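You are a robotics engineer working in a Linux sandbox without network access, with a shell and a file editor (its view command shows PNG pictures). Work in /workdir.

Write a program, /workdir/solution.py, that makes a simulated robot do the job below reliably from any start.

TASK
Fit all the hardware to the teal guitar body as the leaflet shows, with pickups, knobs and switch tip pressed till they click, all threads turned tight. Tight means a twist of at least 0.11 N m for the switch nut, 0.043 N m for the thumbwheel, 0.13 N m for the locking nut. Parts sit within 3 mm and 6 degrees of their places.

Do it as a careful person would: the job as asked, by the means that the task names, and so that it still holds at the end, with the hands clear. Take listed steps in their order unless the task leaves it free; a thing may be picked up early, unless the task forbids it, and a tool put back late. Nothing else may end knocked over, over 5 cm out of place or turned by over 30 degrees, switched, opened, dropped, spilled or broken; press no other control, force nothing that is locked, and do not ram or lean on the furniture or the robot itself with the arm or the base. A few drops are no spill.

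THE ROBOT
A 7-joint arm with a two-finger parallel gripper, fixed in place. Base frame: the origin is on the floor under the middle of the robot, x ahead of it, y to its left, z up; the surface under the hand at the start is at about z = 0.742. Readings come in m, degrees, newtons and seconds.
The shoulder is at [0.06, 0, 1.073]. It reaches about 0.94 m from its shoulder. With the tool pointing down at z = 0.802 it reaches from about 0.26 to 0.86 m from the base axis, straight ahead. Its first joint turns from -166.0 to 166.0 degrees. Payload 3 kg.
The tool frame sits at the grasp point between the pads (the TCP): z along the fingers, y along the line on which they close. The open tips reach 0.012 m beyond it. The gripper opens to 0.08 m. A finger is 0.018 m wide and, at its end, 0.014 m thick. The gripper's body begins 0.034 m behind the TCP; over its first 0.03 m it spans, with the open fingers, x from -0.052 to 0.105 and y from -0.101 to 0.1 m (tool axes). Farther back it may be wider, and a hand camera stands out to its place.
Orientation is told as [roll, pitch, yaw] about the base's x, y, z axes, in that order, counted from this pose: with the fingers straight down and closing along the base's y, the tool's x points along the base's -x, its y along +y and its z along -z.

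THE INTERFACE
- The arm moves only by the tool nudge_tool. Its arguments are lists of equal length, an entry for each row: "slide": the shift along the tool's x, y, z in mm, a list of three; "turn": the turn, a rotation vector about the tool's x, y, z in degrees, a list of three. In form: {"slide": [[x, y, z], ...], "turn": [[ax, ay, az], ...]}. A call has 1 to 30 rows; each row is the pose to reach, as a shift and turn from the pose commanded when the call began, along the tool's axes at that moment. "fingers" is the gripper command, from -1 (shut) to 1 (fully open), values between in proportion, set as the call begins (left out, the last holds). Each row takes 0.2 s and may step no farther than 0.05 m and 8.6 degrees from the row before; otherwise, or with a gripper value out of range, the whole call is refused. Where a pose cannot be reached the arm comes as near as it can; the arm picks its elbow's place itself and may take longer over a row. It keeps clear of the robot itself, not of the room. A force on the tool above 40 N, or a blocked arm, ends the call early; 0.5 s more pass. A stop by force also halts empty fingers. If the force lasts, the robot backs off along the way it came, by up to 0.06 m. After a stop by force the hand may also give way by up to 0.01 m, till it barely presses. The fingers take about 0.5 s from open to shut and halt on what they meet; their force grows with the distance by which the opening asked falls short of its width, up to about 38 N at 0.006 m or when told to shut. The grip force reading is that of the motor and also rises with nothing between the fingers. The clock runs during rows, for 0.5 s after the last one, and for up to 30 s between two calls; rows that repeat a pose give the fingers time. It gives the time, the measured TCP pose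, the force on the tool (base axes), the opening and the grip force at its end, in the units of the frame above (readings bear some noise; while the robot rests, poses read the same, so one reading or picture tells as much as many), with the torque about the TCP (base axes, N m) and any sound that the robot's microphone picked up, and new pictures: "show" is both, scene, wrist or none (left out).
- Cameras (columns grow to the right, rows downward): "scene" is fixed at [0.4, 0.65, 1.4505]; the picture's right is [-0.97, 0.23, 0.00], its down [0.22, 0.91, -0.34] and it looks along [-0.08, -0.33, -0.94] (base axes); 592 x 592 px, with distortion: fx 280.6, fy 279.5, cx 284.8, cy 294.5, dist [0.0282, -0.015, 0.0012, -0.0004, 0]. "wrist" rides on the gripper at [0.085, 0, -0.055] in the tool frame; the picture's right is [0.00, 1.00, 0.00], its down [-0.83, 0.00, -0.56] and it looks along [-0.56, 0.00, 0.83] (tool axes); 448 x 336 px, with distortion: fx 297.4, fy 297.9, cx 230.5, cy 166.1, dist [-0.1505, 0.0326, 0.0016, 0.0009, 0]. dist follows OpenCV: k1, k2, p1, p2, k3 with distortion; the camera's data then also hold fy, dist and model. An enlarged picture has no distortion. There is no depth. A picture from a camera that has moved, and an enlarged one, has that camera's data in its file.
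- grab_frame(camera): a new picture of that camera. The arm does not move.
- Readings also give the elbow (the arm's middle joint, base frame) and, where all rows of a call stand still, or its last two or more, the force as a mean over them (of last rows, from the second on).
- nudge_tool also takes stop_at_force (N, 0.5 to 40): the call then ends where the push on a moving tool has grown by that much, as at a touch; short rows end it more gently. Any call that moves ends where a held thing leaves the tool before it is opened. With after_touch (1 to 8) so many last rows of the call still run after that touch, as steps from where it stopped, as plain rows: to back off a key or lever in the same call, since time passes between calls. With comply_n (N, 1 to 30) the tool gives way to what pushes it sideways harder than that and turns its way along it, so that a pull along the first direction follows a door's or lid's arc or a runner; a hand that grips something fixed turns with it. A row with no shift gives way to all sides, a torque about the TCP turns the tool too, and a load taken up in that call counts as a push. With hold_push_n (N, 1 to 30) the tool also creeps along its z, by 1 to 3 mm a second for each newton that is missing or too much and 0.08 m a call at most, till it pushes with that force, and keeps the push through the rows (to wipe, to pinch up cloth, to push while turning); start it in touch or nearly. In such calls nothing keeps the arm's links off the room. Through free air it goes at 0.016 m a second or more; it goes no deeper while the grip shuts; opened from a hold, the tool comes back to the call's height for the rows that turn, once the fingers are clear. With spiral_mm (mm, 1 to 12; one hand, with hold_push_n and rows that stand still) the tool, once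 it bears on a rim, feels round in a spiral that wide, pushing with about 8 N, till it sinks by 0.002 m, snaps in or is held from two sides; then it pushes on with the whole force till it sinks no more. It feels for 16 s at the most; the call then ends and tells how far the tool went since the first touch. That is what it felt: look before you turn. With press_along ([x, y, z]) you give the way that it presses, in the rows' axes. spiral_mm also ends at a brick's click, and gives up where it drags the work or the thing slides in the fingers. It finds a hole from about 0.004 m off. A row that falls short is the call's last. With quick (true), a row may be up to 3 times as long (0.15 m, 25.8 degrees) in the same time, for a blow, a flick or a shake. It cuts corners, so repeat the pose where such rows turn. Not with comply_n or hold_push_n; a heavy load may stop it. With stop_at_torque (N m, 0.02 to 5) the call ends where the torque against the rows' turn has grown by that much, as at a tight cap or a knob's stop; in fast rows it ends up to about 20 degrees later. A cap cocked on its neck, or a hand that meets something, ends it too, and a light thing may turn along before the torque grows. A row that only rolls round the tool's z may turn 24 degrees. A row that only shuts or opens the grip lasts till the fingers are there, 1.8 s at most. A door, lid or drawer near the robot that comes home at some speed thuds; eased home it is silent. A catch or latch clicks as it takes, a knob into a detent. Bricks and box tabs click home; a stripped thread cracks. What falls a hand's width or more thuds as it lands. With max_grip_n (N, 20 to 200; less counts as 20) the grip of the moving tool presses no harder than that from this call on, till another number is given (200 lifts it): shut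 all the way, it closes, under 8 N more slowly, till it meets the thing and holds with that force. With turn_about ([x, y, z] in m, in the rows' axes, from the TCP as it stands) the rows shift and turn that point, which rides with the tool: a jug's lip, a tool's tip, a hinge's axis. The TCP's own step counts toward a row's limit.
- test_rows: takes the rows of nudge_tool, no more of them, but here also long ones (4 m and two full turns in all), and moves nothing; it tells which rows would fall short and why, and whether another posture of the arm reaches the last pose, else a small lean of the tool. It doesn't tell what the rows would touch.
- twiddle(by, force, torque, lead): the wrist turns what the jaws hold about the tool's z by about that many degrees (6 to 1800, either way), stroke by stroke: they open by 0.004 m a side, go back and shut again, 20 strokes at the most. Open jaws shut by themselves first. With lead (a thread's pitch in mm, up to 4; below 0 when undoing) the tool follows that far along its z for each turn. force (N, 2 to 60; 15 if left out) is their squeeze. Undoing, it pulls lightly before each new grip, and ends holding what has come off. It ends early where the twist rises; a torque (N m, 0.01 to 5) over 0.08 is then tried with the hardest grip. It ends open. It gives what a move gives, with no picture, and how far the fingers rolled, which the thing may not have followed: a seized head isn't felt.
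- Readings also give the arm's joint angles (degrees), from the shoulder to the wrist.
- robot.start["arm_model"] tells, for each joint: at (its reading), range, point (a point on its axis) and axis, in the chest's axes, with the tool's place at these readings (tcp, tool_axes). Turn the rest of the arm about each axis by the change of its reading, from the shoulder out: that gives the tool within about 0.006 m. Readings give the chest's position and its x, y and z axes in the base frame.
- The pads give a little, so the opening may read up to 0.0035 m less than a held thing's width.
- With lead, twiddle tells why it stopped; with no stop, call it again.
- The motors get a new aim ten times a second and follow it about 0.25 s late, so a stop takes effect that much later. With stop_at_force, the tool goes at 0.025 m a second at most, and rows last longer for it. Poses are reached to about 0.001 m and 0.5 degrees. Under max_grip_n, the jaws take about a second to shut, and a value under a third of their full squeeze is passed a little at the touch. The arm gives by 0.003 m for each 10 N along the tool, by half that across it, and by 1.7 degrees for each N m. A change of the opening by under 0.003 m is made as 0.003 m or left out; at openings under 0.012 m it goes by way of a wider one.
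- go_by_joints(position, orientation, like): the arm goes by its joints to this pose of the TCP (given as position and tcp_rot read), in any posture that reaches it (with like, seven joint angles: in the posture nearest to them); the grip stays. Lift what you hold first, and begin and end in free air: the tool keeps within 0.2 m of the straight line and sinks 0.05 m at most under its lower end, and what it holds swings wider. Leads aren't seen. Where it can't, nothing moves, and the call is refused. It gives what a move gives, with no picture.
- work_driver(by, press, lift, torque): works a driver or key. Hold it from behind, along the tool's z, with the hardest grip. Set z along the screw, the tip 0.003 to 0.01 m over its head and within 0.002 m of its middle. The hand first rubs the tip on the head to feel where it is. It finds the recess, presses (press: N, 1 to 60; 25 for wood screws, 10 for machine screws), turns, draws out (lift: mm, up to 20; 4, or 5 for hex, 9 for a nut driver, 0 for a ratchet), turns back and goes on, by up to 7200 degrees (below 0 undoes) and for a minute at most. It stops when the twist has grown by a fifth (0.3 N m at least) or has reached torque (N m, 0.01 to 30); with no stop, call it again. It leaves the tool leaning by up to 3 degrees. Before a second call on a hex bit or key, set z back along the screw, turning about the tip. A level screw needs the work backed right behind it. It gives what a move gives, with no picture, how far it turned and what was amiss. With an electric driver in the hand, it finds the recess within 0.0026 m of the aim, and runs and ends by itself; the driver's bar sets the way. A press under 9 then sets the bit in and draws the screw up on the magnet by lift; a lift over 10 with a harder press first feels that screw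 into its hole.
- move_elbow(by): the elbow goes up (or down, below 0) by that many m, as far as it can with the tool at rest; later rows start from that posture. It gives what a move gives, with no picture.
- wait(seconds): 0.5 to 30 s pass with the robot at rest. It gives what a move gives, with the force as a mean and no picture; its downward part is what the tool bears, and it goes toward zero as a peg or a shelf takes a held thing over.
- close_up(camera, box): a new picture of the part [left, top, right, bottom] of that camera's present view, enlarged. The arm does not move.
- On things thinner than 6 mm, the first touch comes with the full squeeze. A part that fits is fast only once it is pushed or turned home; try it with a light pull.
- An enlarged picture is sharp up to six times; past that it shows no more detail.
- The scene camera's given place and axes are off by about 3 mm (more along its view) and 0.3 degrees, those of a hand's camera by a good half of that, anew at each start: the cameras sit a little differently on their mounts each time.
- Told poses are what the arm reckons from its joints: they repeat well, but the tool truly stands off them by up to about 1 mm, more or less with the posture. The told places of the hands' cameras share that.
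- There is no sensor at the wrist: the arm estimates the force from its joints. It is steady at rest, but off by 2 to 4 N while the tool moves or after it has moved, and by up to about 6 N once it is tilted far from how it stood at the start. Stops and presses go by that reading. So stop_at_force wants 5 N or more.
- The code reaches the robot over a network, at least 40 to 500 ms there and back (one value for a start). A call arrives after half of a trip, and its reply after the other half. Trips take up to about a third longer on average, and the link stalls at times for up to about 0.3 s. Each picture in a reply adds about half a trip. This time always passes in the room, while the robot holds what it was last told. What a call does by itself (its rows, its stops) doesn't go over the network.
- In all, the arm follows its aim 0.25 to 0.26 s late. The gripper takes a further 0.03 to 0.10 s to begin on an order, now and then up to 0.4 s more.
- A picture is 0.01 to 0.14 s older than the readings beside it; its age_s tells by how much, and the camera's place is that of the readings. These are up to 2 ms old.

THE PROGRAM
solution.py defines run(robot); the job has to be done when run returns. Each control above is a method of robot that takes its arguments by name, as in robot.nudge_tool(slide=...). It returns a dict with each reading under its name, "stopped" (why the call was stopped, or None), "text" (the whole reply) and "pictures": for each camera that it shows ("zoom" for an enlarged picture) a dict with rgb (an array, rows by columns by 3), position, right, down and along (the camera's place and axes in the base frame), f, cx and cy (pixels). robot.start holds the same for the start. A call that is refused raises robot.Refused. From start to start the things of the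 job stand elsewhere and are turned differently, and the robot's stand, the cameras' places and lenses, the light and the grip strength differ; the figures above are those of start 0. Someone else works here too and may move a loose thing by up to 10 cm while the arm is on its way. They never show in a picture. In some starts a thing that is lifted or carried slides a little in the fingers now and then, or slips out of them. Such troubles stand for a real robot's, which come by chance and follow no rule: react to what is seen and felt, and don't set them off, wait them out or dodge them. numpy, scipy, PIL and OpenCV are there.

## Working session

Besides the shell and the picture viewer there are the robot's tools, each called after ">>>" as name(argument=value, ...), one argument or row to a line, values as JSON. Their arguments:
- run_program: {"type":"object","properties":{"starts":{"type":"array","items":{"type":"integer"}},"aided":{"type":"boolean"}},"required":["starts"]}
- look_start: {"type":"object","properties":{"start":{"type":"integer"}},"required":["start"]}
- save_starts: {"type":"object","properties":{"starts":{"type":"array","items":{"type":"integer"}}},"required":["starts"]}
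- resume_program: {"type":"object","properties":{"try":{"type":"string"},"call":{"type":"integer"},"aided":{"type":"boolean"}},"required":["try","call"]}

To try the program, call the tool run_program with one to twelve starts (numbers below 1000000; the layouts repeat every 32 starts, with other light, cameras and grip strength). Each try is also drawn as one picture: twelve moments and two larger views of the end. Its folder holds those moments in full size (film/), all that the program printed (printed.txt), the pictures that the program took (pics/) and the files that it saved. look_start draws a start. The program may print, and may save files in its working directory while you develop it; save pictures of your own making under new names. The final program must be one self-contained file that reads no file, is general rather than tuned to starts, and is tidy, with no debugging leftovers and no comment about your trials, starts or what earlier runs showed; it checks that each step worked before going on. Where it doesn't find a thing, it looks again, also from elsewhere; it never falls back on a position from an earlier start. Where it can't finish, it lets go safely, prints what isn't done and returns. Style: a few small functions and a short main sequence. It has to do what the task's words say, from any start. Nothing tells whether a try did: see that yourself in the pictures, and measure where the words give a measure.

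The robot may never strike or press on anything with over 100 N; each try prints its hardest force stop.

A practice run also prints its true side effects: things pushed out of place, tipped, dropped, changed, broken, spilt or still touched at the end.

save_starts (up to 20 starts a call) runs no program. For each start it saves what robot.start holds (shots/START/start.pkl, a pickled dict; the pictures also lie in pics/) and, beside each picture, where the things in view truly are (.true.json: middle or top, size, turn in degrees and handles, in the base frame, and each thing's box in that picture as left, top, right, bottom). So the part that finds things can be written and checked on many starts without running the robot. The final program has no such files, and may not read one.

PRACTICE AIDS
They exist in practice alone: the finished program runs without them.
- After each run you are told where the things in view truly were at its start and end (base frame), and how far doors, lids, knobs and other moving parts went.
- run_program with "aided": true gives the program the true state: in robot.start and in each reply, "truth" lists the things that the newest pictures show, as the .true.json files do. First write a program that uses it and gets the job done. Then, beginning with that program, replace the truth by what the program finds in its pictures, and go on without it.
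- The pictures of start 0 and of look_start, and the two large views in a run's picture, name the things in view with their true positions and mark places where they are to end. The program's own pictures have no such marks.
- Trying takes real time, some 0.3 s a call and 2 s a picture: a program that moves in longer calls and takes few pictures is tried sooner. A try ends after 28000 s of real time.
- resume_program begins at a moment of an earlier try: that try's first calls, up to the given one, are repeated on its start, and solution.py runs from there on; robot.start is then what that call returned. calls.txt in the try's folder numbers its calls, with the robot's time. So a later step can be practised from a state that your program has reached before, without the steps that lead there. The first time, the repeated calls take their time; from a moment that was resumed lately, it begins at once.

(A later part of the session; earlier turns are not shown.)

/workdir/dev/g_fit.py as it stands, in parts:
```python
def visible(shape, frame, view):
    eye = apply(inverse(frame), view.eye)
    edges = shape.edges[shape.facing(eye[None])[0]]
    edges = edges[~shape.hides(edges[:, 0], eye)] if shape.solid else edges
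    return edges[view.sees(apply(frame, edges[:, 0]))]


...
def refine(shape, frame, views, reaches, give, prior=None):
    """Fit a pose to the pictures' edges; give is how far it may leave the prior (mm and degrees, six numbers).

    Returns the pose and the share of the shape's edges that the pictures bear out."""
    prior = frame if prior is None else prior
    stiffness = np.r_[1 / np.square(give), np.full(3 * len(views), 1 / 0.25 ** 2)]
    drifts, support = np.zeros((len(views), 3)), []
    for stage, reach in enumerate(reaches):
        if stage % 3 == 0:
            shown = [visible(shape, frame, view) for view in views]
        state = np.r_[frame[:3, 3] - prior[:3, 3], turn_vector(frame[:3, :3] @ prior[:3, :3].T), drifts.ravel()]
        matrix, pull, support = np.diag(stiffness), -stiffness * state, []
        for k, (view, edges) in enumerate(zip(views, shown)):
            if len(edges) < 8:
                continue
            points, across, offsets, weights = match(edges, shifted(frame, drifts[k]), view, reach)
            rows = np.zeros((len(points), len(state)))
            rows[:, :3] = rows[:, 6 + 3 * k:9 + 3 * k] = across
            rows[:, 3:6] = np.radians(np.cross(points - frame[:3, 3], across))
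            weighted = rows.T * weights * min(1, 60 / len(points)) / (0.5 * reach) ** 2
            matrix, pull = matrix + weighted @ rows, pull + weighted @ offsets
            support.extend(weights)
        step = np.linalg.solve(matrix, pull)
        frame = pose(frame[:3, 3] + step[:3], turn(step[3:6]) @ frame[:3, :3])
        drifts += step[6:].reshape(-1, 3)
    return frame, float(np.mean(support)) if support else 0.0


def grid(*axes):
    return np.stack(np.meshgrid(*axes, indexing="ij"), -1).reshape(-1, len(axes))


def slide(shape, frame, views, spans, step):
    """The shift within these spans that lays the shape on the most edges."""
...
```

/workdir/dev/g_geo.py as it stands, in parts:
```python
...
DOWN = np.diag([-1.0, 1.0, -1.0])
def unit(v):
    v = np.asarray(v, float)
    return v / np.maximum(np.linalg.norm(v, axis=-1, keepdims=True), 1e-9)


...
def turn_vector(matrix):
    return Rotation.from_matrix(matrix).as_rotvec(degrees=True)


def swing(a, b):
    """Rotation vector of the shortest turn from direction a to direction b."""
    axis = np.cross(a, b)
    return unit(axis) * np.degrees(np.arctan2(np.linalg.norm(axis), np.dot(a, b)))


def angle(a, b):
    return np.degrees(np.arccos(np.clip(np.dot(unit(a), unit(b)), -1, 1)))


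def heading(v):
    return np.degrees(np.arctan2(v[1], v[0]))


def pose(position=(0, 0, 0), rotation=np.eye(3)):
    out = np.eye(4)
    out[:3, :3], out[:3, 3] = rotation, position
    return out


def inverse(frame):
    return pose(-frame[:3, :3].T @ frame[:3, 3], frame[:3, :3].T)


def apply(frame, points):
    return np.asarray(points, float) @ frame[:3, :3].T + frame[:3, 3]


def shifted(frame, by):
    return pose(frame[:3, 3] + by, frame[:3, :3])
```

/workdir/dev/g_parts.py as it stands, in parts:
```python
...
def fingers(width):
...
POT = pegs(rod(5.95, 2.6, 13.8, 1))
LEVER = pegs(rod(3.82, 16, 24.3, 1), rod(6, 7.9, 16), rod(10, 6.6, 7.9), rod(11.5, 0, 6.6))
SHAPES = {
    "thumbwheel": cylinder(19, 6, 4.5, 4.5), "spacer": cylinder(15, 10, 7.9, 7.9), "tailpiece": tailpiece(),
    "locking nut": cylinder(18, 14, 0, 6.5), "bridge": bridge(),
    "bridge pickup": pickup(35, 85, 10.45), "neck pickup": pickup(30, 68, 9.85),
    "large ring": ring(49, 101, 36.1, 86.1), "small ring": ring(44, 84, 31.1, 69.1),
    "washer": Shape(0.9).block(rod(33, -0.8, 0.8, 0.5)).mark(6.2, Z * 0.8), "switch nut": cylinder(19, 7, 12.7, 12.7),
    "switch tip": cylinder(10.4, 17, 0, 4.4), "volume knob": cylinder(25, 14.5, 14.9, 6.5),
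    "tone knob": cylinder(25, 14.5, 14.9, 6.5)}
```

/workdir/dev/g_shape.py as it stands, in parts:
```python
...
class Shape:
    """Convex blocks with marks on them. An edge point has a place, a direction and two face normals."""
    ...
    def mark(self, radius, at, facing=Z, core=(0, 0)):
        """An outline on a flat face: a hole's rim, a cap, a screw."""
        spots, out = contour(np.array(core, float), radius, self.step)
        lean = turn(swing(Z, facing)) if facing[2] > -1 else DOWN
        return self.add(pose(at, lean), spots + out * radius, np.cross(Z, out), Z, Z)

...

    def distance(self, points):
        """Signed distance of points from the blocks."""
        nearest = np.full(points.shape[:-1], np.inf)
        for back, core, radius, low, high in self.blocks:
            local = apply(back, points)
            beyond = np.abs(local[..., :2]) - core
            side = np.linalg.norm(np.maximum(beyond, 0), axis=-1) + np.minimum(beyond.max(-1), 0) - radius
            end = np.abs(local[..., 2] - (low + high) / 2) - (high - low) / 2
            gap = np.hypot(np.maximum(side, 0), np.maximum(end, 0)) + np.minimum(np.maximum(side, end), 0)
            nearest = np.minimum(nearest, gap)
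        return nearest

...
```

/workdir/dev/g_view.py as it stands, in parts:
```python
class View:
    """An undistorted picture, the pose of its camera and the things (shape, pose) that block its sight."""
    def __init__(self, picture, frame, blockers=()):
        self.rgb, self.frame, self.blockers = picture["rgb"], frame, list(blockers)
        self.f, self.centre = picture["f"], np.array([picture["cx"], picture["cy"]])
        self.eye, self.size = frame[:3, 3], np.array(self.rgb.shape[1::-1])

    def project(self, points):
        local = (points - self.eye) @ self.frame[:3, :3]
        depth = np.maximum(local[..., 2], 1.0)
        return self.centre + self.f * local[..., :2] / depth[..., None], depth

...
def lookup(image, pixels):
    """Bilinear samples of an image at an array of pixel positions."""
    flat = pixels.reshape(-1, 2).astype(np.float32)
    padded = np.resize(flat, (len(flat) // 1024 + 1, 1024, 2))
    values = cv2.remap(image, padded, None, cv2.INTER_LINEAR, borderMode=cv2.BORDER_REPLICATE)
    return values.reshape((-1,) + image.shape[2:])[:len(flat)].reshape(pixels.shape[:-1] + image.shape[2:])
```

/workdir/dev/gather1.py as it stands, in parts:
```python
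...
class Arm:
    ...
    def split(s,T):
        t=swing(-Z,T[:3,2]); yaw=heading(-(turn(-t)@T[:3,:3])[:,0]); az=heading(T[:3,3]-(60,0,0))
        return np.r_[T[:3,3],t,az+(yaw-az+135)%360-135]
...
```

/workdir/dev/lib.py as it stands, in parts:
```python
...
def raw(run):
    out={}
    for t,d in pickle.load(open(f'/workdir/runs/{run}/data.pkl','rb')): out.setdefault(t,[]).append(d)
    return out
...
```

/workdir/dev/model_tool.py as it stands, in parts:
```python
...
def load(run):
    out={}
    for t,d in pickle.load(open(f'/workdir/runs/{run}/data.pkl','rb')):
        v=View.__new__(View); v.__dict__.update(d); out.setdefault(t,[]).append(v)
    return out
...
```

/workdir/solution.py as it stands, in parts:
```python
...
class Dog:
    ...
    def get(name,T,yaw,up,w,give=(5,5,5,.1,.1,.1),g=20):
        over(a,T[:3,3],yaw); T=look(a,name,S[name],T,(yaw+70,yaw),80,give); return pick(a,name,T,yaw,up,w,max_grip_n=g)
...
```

View /workdir/v/a.png

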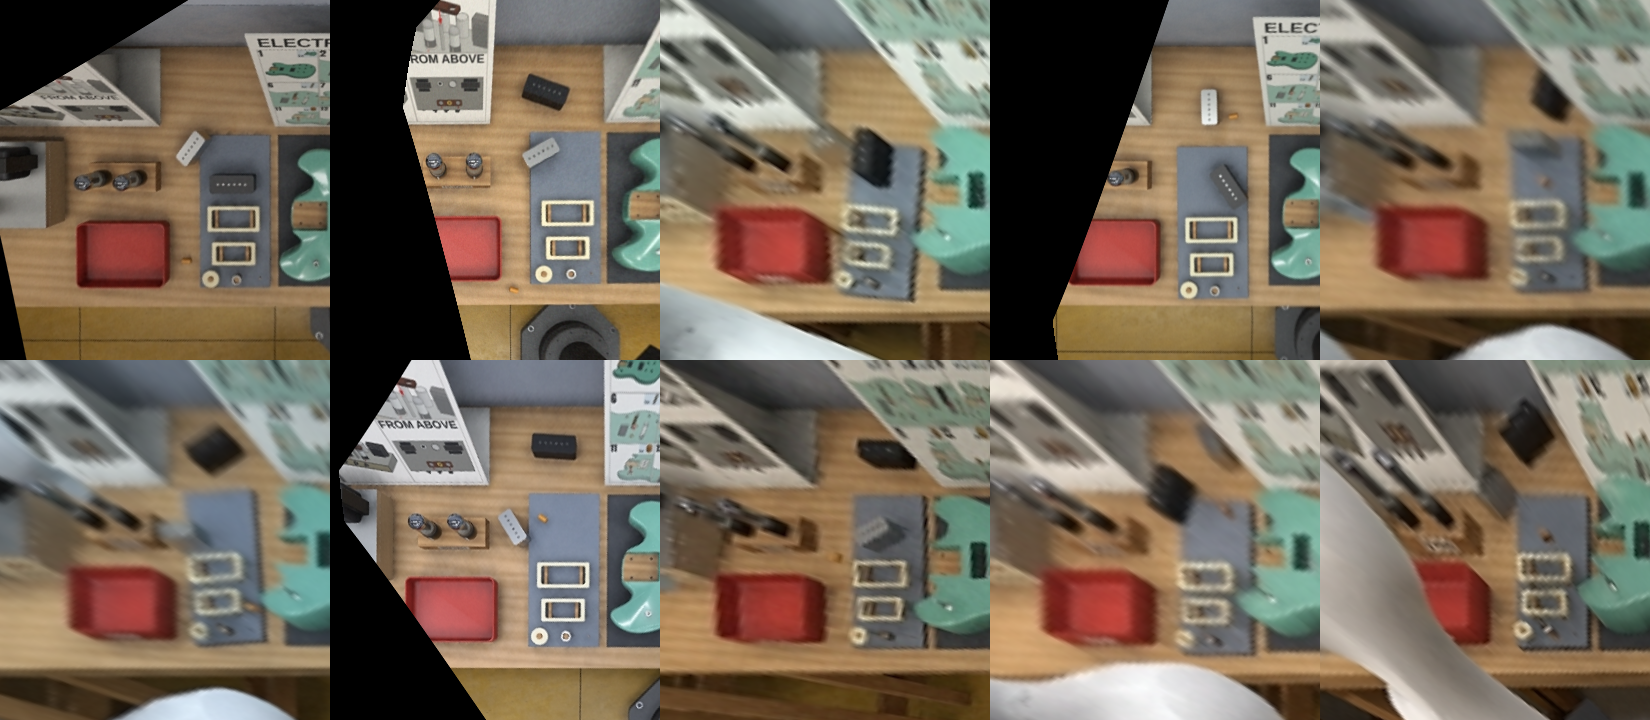

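```bash
cd /workdir; df -h . | tail -1; cat > dev/g_arm.py <<'E'


SHOULDER = np.array([60.0, 0.0, 1073.0])
LENS = pose((85, 0, -55), np.array([[0, 1, 0], [-0.8273, 0, -0.5618], [-0.5618, 0, 0.8273]]).T)


def upright(yaw):
    return turn(Z * yaw) @ DOWN


def posture(tool, wrist=-45.0):
    """Position, lean and yaw of a tool pose, the yaw unwrapped for a last joint near this angle."""
    lean = swing(-Z, tool[:3, 2])
    yaw, azimuth = heading(-(turn(-lean) @ tool[:3, 0])), heading(tool[:3, 3] - SHOULDER)
    return np.r_[tool[:3, 3], lean, azimuth - wrist + wrapped(yaw - azimuth + wrist)]


class Arm:
    """The robot's controls in base-frame poses and millimetres."""

    def __init__(self, robot):
        self.robot, self.mount, self.heard = robot, LENS, []
        self.optics = robot.start["pictures"]["wrist"]
        self.note(robot.start)

    def note(self, reply):
        rotation = Rotation.from_euler("xyz", reply["tcp_rot"], degrees=True).as_matrix() @ DOWN
        self.tool = pose(np.array(reply["position"]) * 1000, rotation)
        self.width, self.joints = reply["grip_width"] * 1000, reply["joint angles"]
        self.stopped = reply["stopped"]
        if reply.get("heard"):
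            self.heard.append(reply["heard"])
        return reply

    @property
    def yaw(self):
        return posture(self.tool, self.joints[6])[6]

    def rows(self, path, opening=None, **options):
        if opening is not None:
            options["fingers"] = float(np.clip(opening / 40 - 1, -1, 1))
        steps = [inverse(self.tool) @ step for step in path]
        self.note(self.robot.nudge_tool(slide=[step[:3, 3].tolist() for step in steps],
                                        turn=[turn_vector(step[:3, :3]).tolist() for step in steps], **options))

    def move(self, *goals, pace=45.0, rest=1, **options):
        """Go through these poses; tells whether the last was reached."""
        path, start = [], posture(self.tool, self.joints[6])
        for end in map(posture, goals):
            span = end - start
            lean = np.linalg.norm(span[3:6])
            count = int(max(np.linalg.norm(span[:3]) / pace, (lean + abs(span[6])) / 8)) + 1
            path += [pose(q[:3], turn(q[3:6]) @ upright(q[6])) for q in np.linspace(start, end, count + 1)[1:]]
            start = end
        path += path[-1:] * rest
        for first in range(0, len(path), 28):
            rows = path[first:first + 28]
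            if not near(self.tool, rows[0], 49, 8.5):
                rows = [path[first - 1]] + rows
            self.rows(rows, **options)
            if self.stopped or not near(self.tool, rows[-1], 25, 6):
                return False
        return near(self.tool, goals[-1], 4, 3)

    def grip(self, opening, **options):
        self.rows([self.tool], opening, **options)

    def pixels(self, points):
        """Where points lie in the plain wrist picture."""
        local = apply(inverse(self.tool @ self.mount), points)
        ray = np.clip(local[:, :2] / np.maximum(local[:, 2:], 1), -1, 1)
        square, lens = np.minimum((ray ** 2).sum(1, keepdims=True), 1.5), self.optics
        return (lens["cx"], lens["cy"]) + lens["f"] * ray * np.polyval([lens["dist"][1], lens["dist"][0], 1], square)

    def shoot(self, points):
        """An enlarged picture that takes in these points."""
        spots, size = self.pixels(points), np.array(self.optics["rgb"].shape[1::-1])
        low = np.clip(spots.min(0), 0, size - 40)
        box = np.r_[low, np.clip(spots.max(0), low + 40, size)]
        picture = self.robot.close_up(camera="wrist", box=box.tolist())["pictures"]["zoom"]
        axes = np.c_[picture["right"], picture["down"], picture["along"]]
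        tool = pose(self.tool[:3, 3], Rotation.from_matrix(axes @ LENS[:3, :3].T).as_matrix())
        return View(picture, tool @ self.mount, [(fingers(round(self.width)), tool)])

    def shoot_hand(self, points):
        """The same for points in the tool's frame, and told in that frame."""
        view = self.shoot(apply(self.tool, points))
        view.frame, view.blockers = self.mount, [(fingers(round(self.width)), np.eye(4))]
        return view


def gaze(eye, target):
    """A nearly upright tool pose whose camera looks from the eye at the target."""
    azimuth, ray = heading(eye - SHOULDER), unit(target - eye)
    rotation = upright(azimuth + np.clip(wrapped(heading(ray) - azimuth - 45), -140, 140) + 45)
    rotation = turn(swing(rotation @ turn(-Y * 28) @ Z, ray)) @ rotation
    return pose(eye - rotation @ LENS[:3, 3], rotation)
E
cat >> dev/g_geo.py <<'E'


def wrapped(degrees):
    return (degrees + 180) % 360 - 180


def near(a, b, millimetres, degrees):
    step = inverse(a) @ b
    return np.linalg.norm(step[:3, 3]) < millimetres and np.linalg.norm(turn_vector(step[:3, :3])) < degrees


def grid(*axes):
    return np.stack(np.meshgrid(*axes, indexing="ij"), -1).reshape(-1, len(axes))
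E
python3 - <<'E'
import re
s=open('/workdir/dev/g_fit.py').read()
s=s.replace('''def grid(*axes):
    return np.stack(np.meshgrid(*axes, indexing="ij"), -1).reshape(-1, len(axes))


''','')
open('/workdir/dev/g_fit.py','w').write(s)
s=open('/workdir/dev/g_view.py').read()
s=s.replace('''        self.eye, self.size = frame[:3, 3], np.array(self.rgb.shape[1::-1])
''','''        self.size = np.array(self.rgb.shape[1::-1])

    @property
    def eye(self):
        return self.frame[:3, 3]
''')
open('/workdir/dev/g_view.py','w').write(s)
s=open('/workdir/dev/g_shape.py').read()
s=s.replace('''    def distance(self''','''    def box(self, frame, margin):
        """Corners of the box round the shape."""
        places = self.edges[:, 0]
        return apply(frame, grid(*zip(places.min(0) - margin, places.max(0) + margin)))

    def distance(self''')
open('/workdir/dev/g_shape.py','w').write(s)
E
cat > dev/g_body.py <<'E'


TABLE, BODY_TOP = 740.0, 784.0
OUTLINE = np.array([
    (183, 102), (166, 123), (150, 135), (125, 144), (104, 147), (62, 140), (0, 109), (-29, 100), (-50, 102),
    (-103, 121), (-124, 122), (-142, 117), (-156, 107), (-159, 96), (-154, 87), (-132, 69), (-130, 55), (-139, 43),
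    (-165, 27), (-169, -30), (-155, -44), (-152, -54), (-162, -67), (-191, -84), (-192, -99), (-174, -117),
    (-149, -124), (-125, -124), (-62, -102), (-33, -100), (-9, -108), (31, -135), (59, -144), (103, -145),
    (143, -133), (162, -117), (176, -96), (195, -28), (199, 7), (197, 53)], float)
CAVITIES = Shape(2).mark(3, (-74.7, 0, 0), core=(12.5, 31.5)).mark(3, (15.3, 0, 0), core=(15, 40))


def teal_patch(picture):
    """How well, where and at what heading the body's outline covers teal in a plain picture."""
    axis = np.arange(-1000, 1000, 5.0)
    rays = grid(axis, axis, [BODY_TOP - 6]).reshape(len(axis), -1, 3) - np.array(picture["position"]) * 1000
    depth = np.maximum(rays @ picture["along"], 1)[..., None]
    rays = rays @ np.c_[picture["right"], picture["down"]] / depth
    square = (rays ** 2).sum(-1, keepdims=True)
    bend = np.polyval([picture["dist"][1], picture["dist"][0], 1], np.minimum(square, 2.2))
    pixels = np.clip((picture["cx"], picture["cy"]) + picture["f"] * rays * bend, -9, 9999)
    inside = ((pixels > 0) & (pixels < picture["rgb"].shape[1::-1])).all(-1)
    hue, saturation, value = cv2.split(cv2.cvtColor(lookup(picture["rgb"], pixels), cv2.COLOR_RGB2HSV))
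    teal = (inside & (hue > 50) & (hue < 93) & (saturation > 45) & (value > 50)).T.astype(np.float32)
    fits = []
    for yaw in range(0, 360, 3):
        corners = np.int32((OUTLINE @ turn(Z * yaw)[:2, :2].T / 5 + 50) * 16)
        body = cv2.fillPoly(np.zeros((101, 101), np.float32), [corners], 1, shift=4)
        rim = cv2.dilate(body, np.ones((9, 9))) - body
        _, score, _, spot = cv2.minMaxLoc(cv2.filter2D(teal, -1, body / body.sum() - 0.7 * rim / rim.sum()))
        fits.append((score, *axis[list(spot)], yaw))
    score, x, y, yaw = max(fits)
    return score, pose((x, y, BODY_TOP), turn(Z * yaw))


def calibrate(arm):
    """Find how the hand camera sits on its mount from a sight of the finger pads."""
    arm.mount, shape = LENS, fingers(round(arm.width, 1))
    views = [arm.shoot_hand(Y * side * (arm.width / 2 + 7) + grid(*[(-14, 14)] * 3)) for side in (-1, 1)]
    for view in views:
        view.blockers = []
    seen = slide(shape, np.eye(4), views, (7, 7, 7), 1.0)
    seen, support = refine(shape, seen, views, (1, 0.8) + FINE, (3, 3, 3, 0.02, 0.02, 0.02), np.eye(4))
    arm.mount = inverse(seen) @ LENS
    return support > 0.55


def measure_body(arm, body):
    """Fix the body's pose by its two pickup cavities."""
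    views = []
    for eye in ((80, -60, 290), (-130, -80, 290)):
        arm.move(gaze(apply(body, eye), apply(body, (-30, 0, 0))), rest=2)
        views.append(arm.shoot(CAVITIES.box(body, (50, 50, 0))))
    fits = []
    for twist in (-6, -3, 0, 3, 6):
        guess = slide(CAVITIES, body @ pose(rotation=turn(Z * twist)), views, (72, 72, 0), 3.0)
        fits.append(refine(CAVITIES, guess, views, (3, 2, 1.5, 1, 0.7, 0.5, 0.4), (20, 20, 1, 0.02, 0.02, 9)))
    return max(fits, key=lambda fit: fit[1])


def photograph(arm, body, centre, half):
    """Pictures of a patch of the bench from four sides, a list for each side."""
    target = apply(body, (*centre, -30))
    outward = unit((target - SHOULDER) * (1, 1, 0))
    distance = (target - SHOULDER) @ outward
    middle = target + outward * (np.clip(distance, 480, 690) - distance) + Z * 365
    groups = []
    for out, across in ((-30, 170), (-190, 0), (-30, -170), (70, 0)):
        eye = apply(inverse(body), middle + outward * out + np.cross(Z, outward) * across)
        arm.move(gaze(apply(body, np.minimum(eye, (np.inf, 190, np.inf))), target), rest=2, opening=80)
        quarters = [grid((-15 * i, half[0] * i), (-15 * j, half[1] * j), (-44, -20)) for i in (-1, 1) for j in (-1, 1)]
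        groups.append([arm.shoot(apply(body, quarter + (*centre, 0))) for quarter in quarters])
    return groups
E
cat >> dev/g_fit.py <<'E'


FINE = (0.7, 0.5, 0.4, 0.3, 0.25, 0.2, 0.15, 0.12)
E
cat > dev/x_dog.py <<'E'


import pickle, time, os, signal
np.set_printoptions(precision=2, suppress=True, linewidth=200)
class Dog:
    def __init__(s,r,limit,calls):
        s.r,s.n,s.t,s.limit,s.calls,s.start,s.Refused=r,0,time.time(),limit,calls,r.start,r.Refused; signal.alarm(limit+300)
    def __getattr__(s,k):
        s.n+=1
        if s.n>s.calls or time.time()-s.t>s.limit: raise SystemExit('watchdog')
        return getattr(s.r,k)
def pack(v): return dict(png=cv2.imencode('.png',v.rgb)[1],f=v.f,c=v.centre,frame=v.frame,tool=v.blockers[0][1] if v.blockers else None)
NSHOT=[0]
def show(name, sh, T, v):
    I=v.rgb[...,::-1].copy()
    for p in v.project(apply(T,visible(sh,T,v)[::2,0]))[0]: cv2.circle(I,(int(p[0]*8+.5),int(p[1]*8+.5)),7,(0,0,255),-1,cv2.LINE_AA,3)
    NSHOT[0]+=1; cv2.imwrite(f'o{NSHOT[0]:03d}_{name}.jpg',I[::-1,::-1])
E
cat > dev/x5.py <<'E'
def run(robot):
    n=int(os.getcwd().split('start')[-1]); robot=Dog(robot,600,300); a=Arm(robot); S=SHAPES
    sc,body=teal_patch(robot.start['pictures']['scene']); yaw=heading(body[:3,0])
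    a.move(pose(apply(body,(120,0,250)),upright(yaw+180)),pose(apply(body,(120,0,90)),upright(yaw+180)),rest=2); ok=calibrate(a)
    body,s2=measure_body(a,body); print(round(sc,2),ok,round(s2,2),body[:3,3],round(heading(body[:3,0]),1))
    if n!=32:
        D=dict(body=body,patches=[])
        for c in ((310,-70),(310,185),(-330,185),(-300,-70)):
            G=photograph(a,body,c,(185,150)); D['patches'].append((c,[[pack(v) for v in g] for g in G]))
        pickle.dump(D,open('data.pkl','wb')); print(a.joints); return
    def look(name,sh,T,yaws,h=70,give=(5,5,5,.1,.1,.1),span=3):
        vs=[]; a.move(pose((*a.tool[:2,3],900),a.tool[:3,:3]),pose((*T[:2,3],900),upright(yaws[0])))
        for y in yaws: a.move(pose(T[:3,3]+Z*h+turn(Z*y)@X*10,upright(y)),rest=2); vs.append(a.shoot(sh.box(T,6)))
        T=slide(sh,T,vs,(span,span,2),.7); T,sc=refine(sh,T,vs,FINE,give); show(name,sh,T,vs[-1]); print(name,T[:3,3],round(sc,2)); return T
    def hand(sh,G):
        v=a.shoot_hand(sh.box(G,4)); T=slide(sh,G,[v],(3,0,3),.5); T,sc=refine(sh,T,[v],FINE,(2,.3,2,2,6,2),G); show('hand',sh,T,v); print(' hand',T[:3,3],turn_vector(T[:3,:3]@G[:3,:3].T),round(sc,2),round(a.width,1)); return T
    def pick(sh,T,g,w):
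        a.move(shifted(g,Z*30),opening=w+12); a.move(shifted(g,Z*8),pace=10); a.move(g,pace=4,stop_at_force=8); print(' short',a.tool[:3,3]-g[:3,3])
        G=inverse(a.tool)@T; G[1,3]=0; a.grip(0,max_grip_n=200); a.move(shifted(a.tool,Z*110),pace=20); return hand(sh,G)
    def put(G,P,h,yaw):
        R=upright(yaw); R=turn(swing(R@G[:3,2],Z))@R; g=pose(P[:3,3]+Z*h-R@G[:3,3],R)
        a.move(pose((*g[:2,3],880),R),shifted(g,Z*15)); a.move(shifted(g,Z*6),pace=5); a.move(shifted(g,Z*2),pace=5)
        def tell(t): print(' ',t,round((a.tool@G)[2,3]-P[2,3],2),a.heard,(a.stopped or '')[:40])
        tell('above'); a.move(shifted(g,-Z*16),pace=2,stop_at_force=5); tell('touch')
        for f in (12,22,30): r=a.note(robot.nudge_tool(slide=[[0,0,0]]*10,turn=[[0,0,0]]*10,hold_push_n=f)); tell(f'push{f} {r["ft_force"]}')
        a.move(shifted(a.tool,Z*14),pace=1,stop_at_force=6); tell('pull')
    P=look('pot',POT,body@pose((154.8,85.8,0)),(-25,65)); sh=S['volume knob']; T=look('knob',sh,pose((511.4,149.5,754.6)),(70,0)); G=pick(sh,T,pose(T[:3,3]+Z*10,upright(0)),25); put(G,P,21,0); hand(sh,G); a.grip(34)
    sh=S['switch tip']; T=look('tip',sh,pose((15,645.8,744.8),turn(swing(Z,turn(Z*134.4)@X))),(200,134),90,(5,5,5,5,5,10)); ax=T[:3,2]
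    R=upright(heading(ax))@turn(Y*25); G=pick(sh,T,pose(T[:3,3]-R[:,2]*9+ax*2,R),10.4)
    Q=body@pose((70,-100,0)); R=upright(45)@turn(Y*-48); print('axis',R@G[:3,2]); g=pose(Q[:3,3]+Z*9.5-R@G[:3,3],R)
    a.move(shifted(g,Z*80)); a.move(shifted(g,Z*8),pace=10); a.move(shifted(g,-Z*3),pace=2,stop_at_force=6); print(' set',a.tool[:3,3]-g[:3,3],a.joints); a.grip(22); a.move(shifted(a.tool,Z*35),pace=10)
    P=look('lever',LEVER,body@pose((-128.8,-88,0)),(160,90)); T=look('tip',sh,shifted(Q,Z*8.5),(160,90),60,span=8); G=pick(sh,T,pose(T[:3,3]+Z*11,upright(90)),10.4); put(G,P,32.8,90); hand(sh,G); a.grip(22); a.move(shifted(a.tool,Z*35))
E
cat > dev/mk.sh <<'E'
#!/bin/sh
cd /workdir/dev; cat g_geo.py g_view.py g_shape.py g_parts.py g_fit.py g_arm.py g_body.py x_dog.py "$@" > ../solution.py
E
dev/mk.sh x5.py; python3 - <<'E'
import sys,pickle,time; sys.path.insert(0,'/workdir')
from solution import *
for s in (0,3,25):
    st=pickle.load(open(f'/workdir/shots/{s}/start.pkl','rb')); t=time.time(); sc,b=teal_patch(st['pictures']['scene']); print(sc,b[:3,3],heading(b[:3,0]),time.time()-t, st['stopped'], st['pictures']['wrist'].keys())
g=gaze(np.array([400,300,1100.]),np.array([500,400,750.])); print(g, (g@LENS)[:3,2], angle((g@LENS)[:3,2],[100,100,-350]))
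E
```

```text
/dev/vda        252G  2.0G   80G   3% /
0.7356120944023132 [360. 445. 784.] -45.00000000000002 0.6784491539001465 None dict_keys(['position', 'right', 'down', 'along', 'f', 'cx', 'cy', 'fy', 'dist', 'model', 'age_s', 'rgb'])
0.70430588722229 [360. 400. 784.] -45.00000000000002 0.650825023651123 None dict_keys(['position', 'right', 'down', 'along', 'f', 'cx', 'cy', 'fy', 'dist', 'model', 'age_s', 'rgb'])
0.6829477548599243 [475. 195. 784.] -41.99999999999999 0.6525166034698486 None dict_keys(['position', 'right', 'down', 'along', 'f', 'cx', 'cy', 'fy', 'dist', 'model', 'age_s', 'rgb'])
[[  -0.7    -0.71   -0.07  455.71]
 [  -0.7     0.71   -0.07  355.71]
 [   0.1    -0.     -0.99 1036.42]
 [   0.      0.      0.      1.  ]] [ 0.33  0.33 -0.88] 6.179505075466401
```

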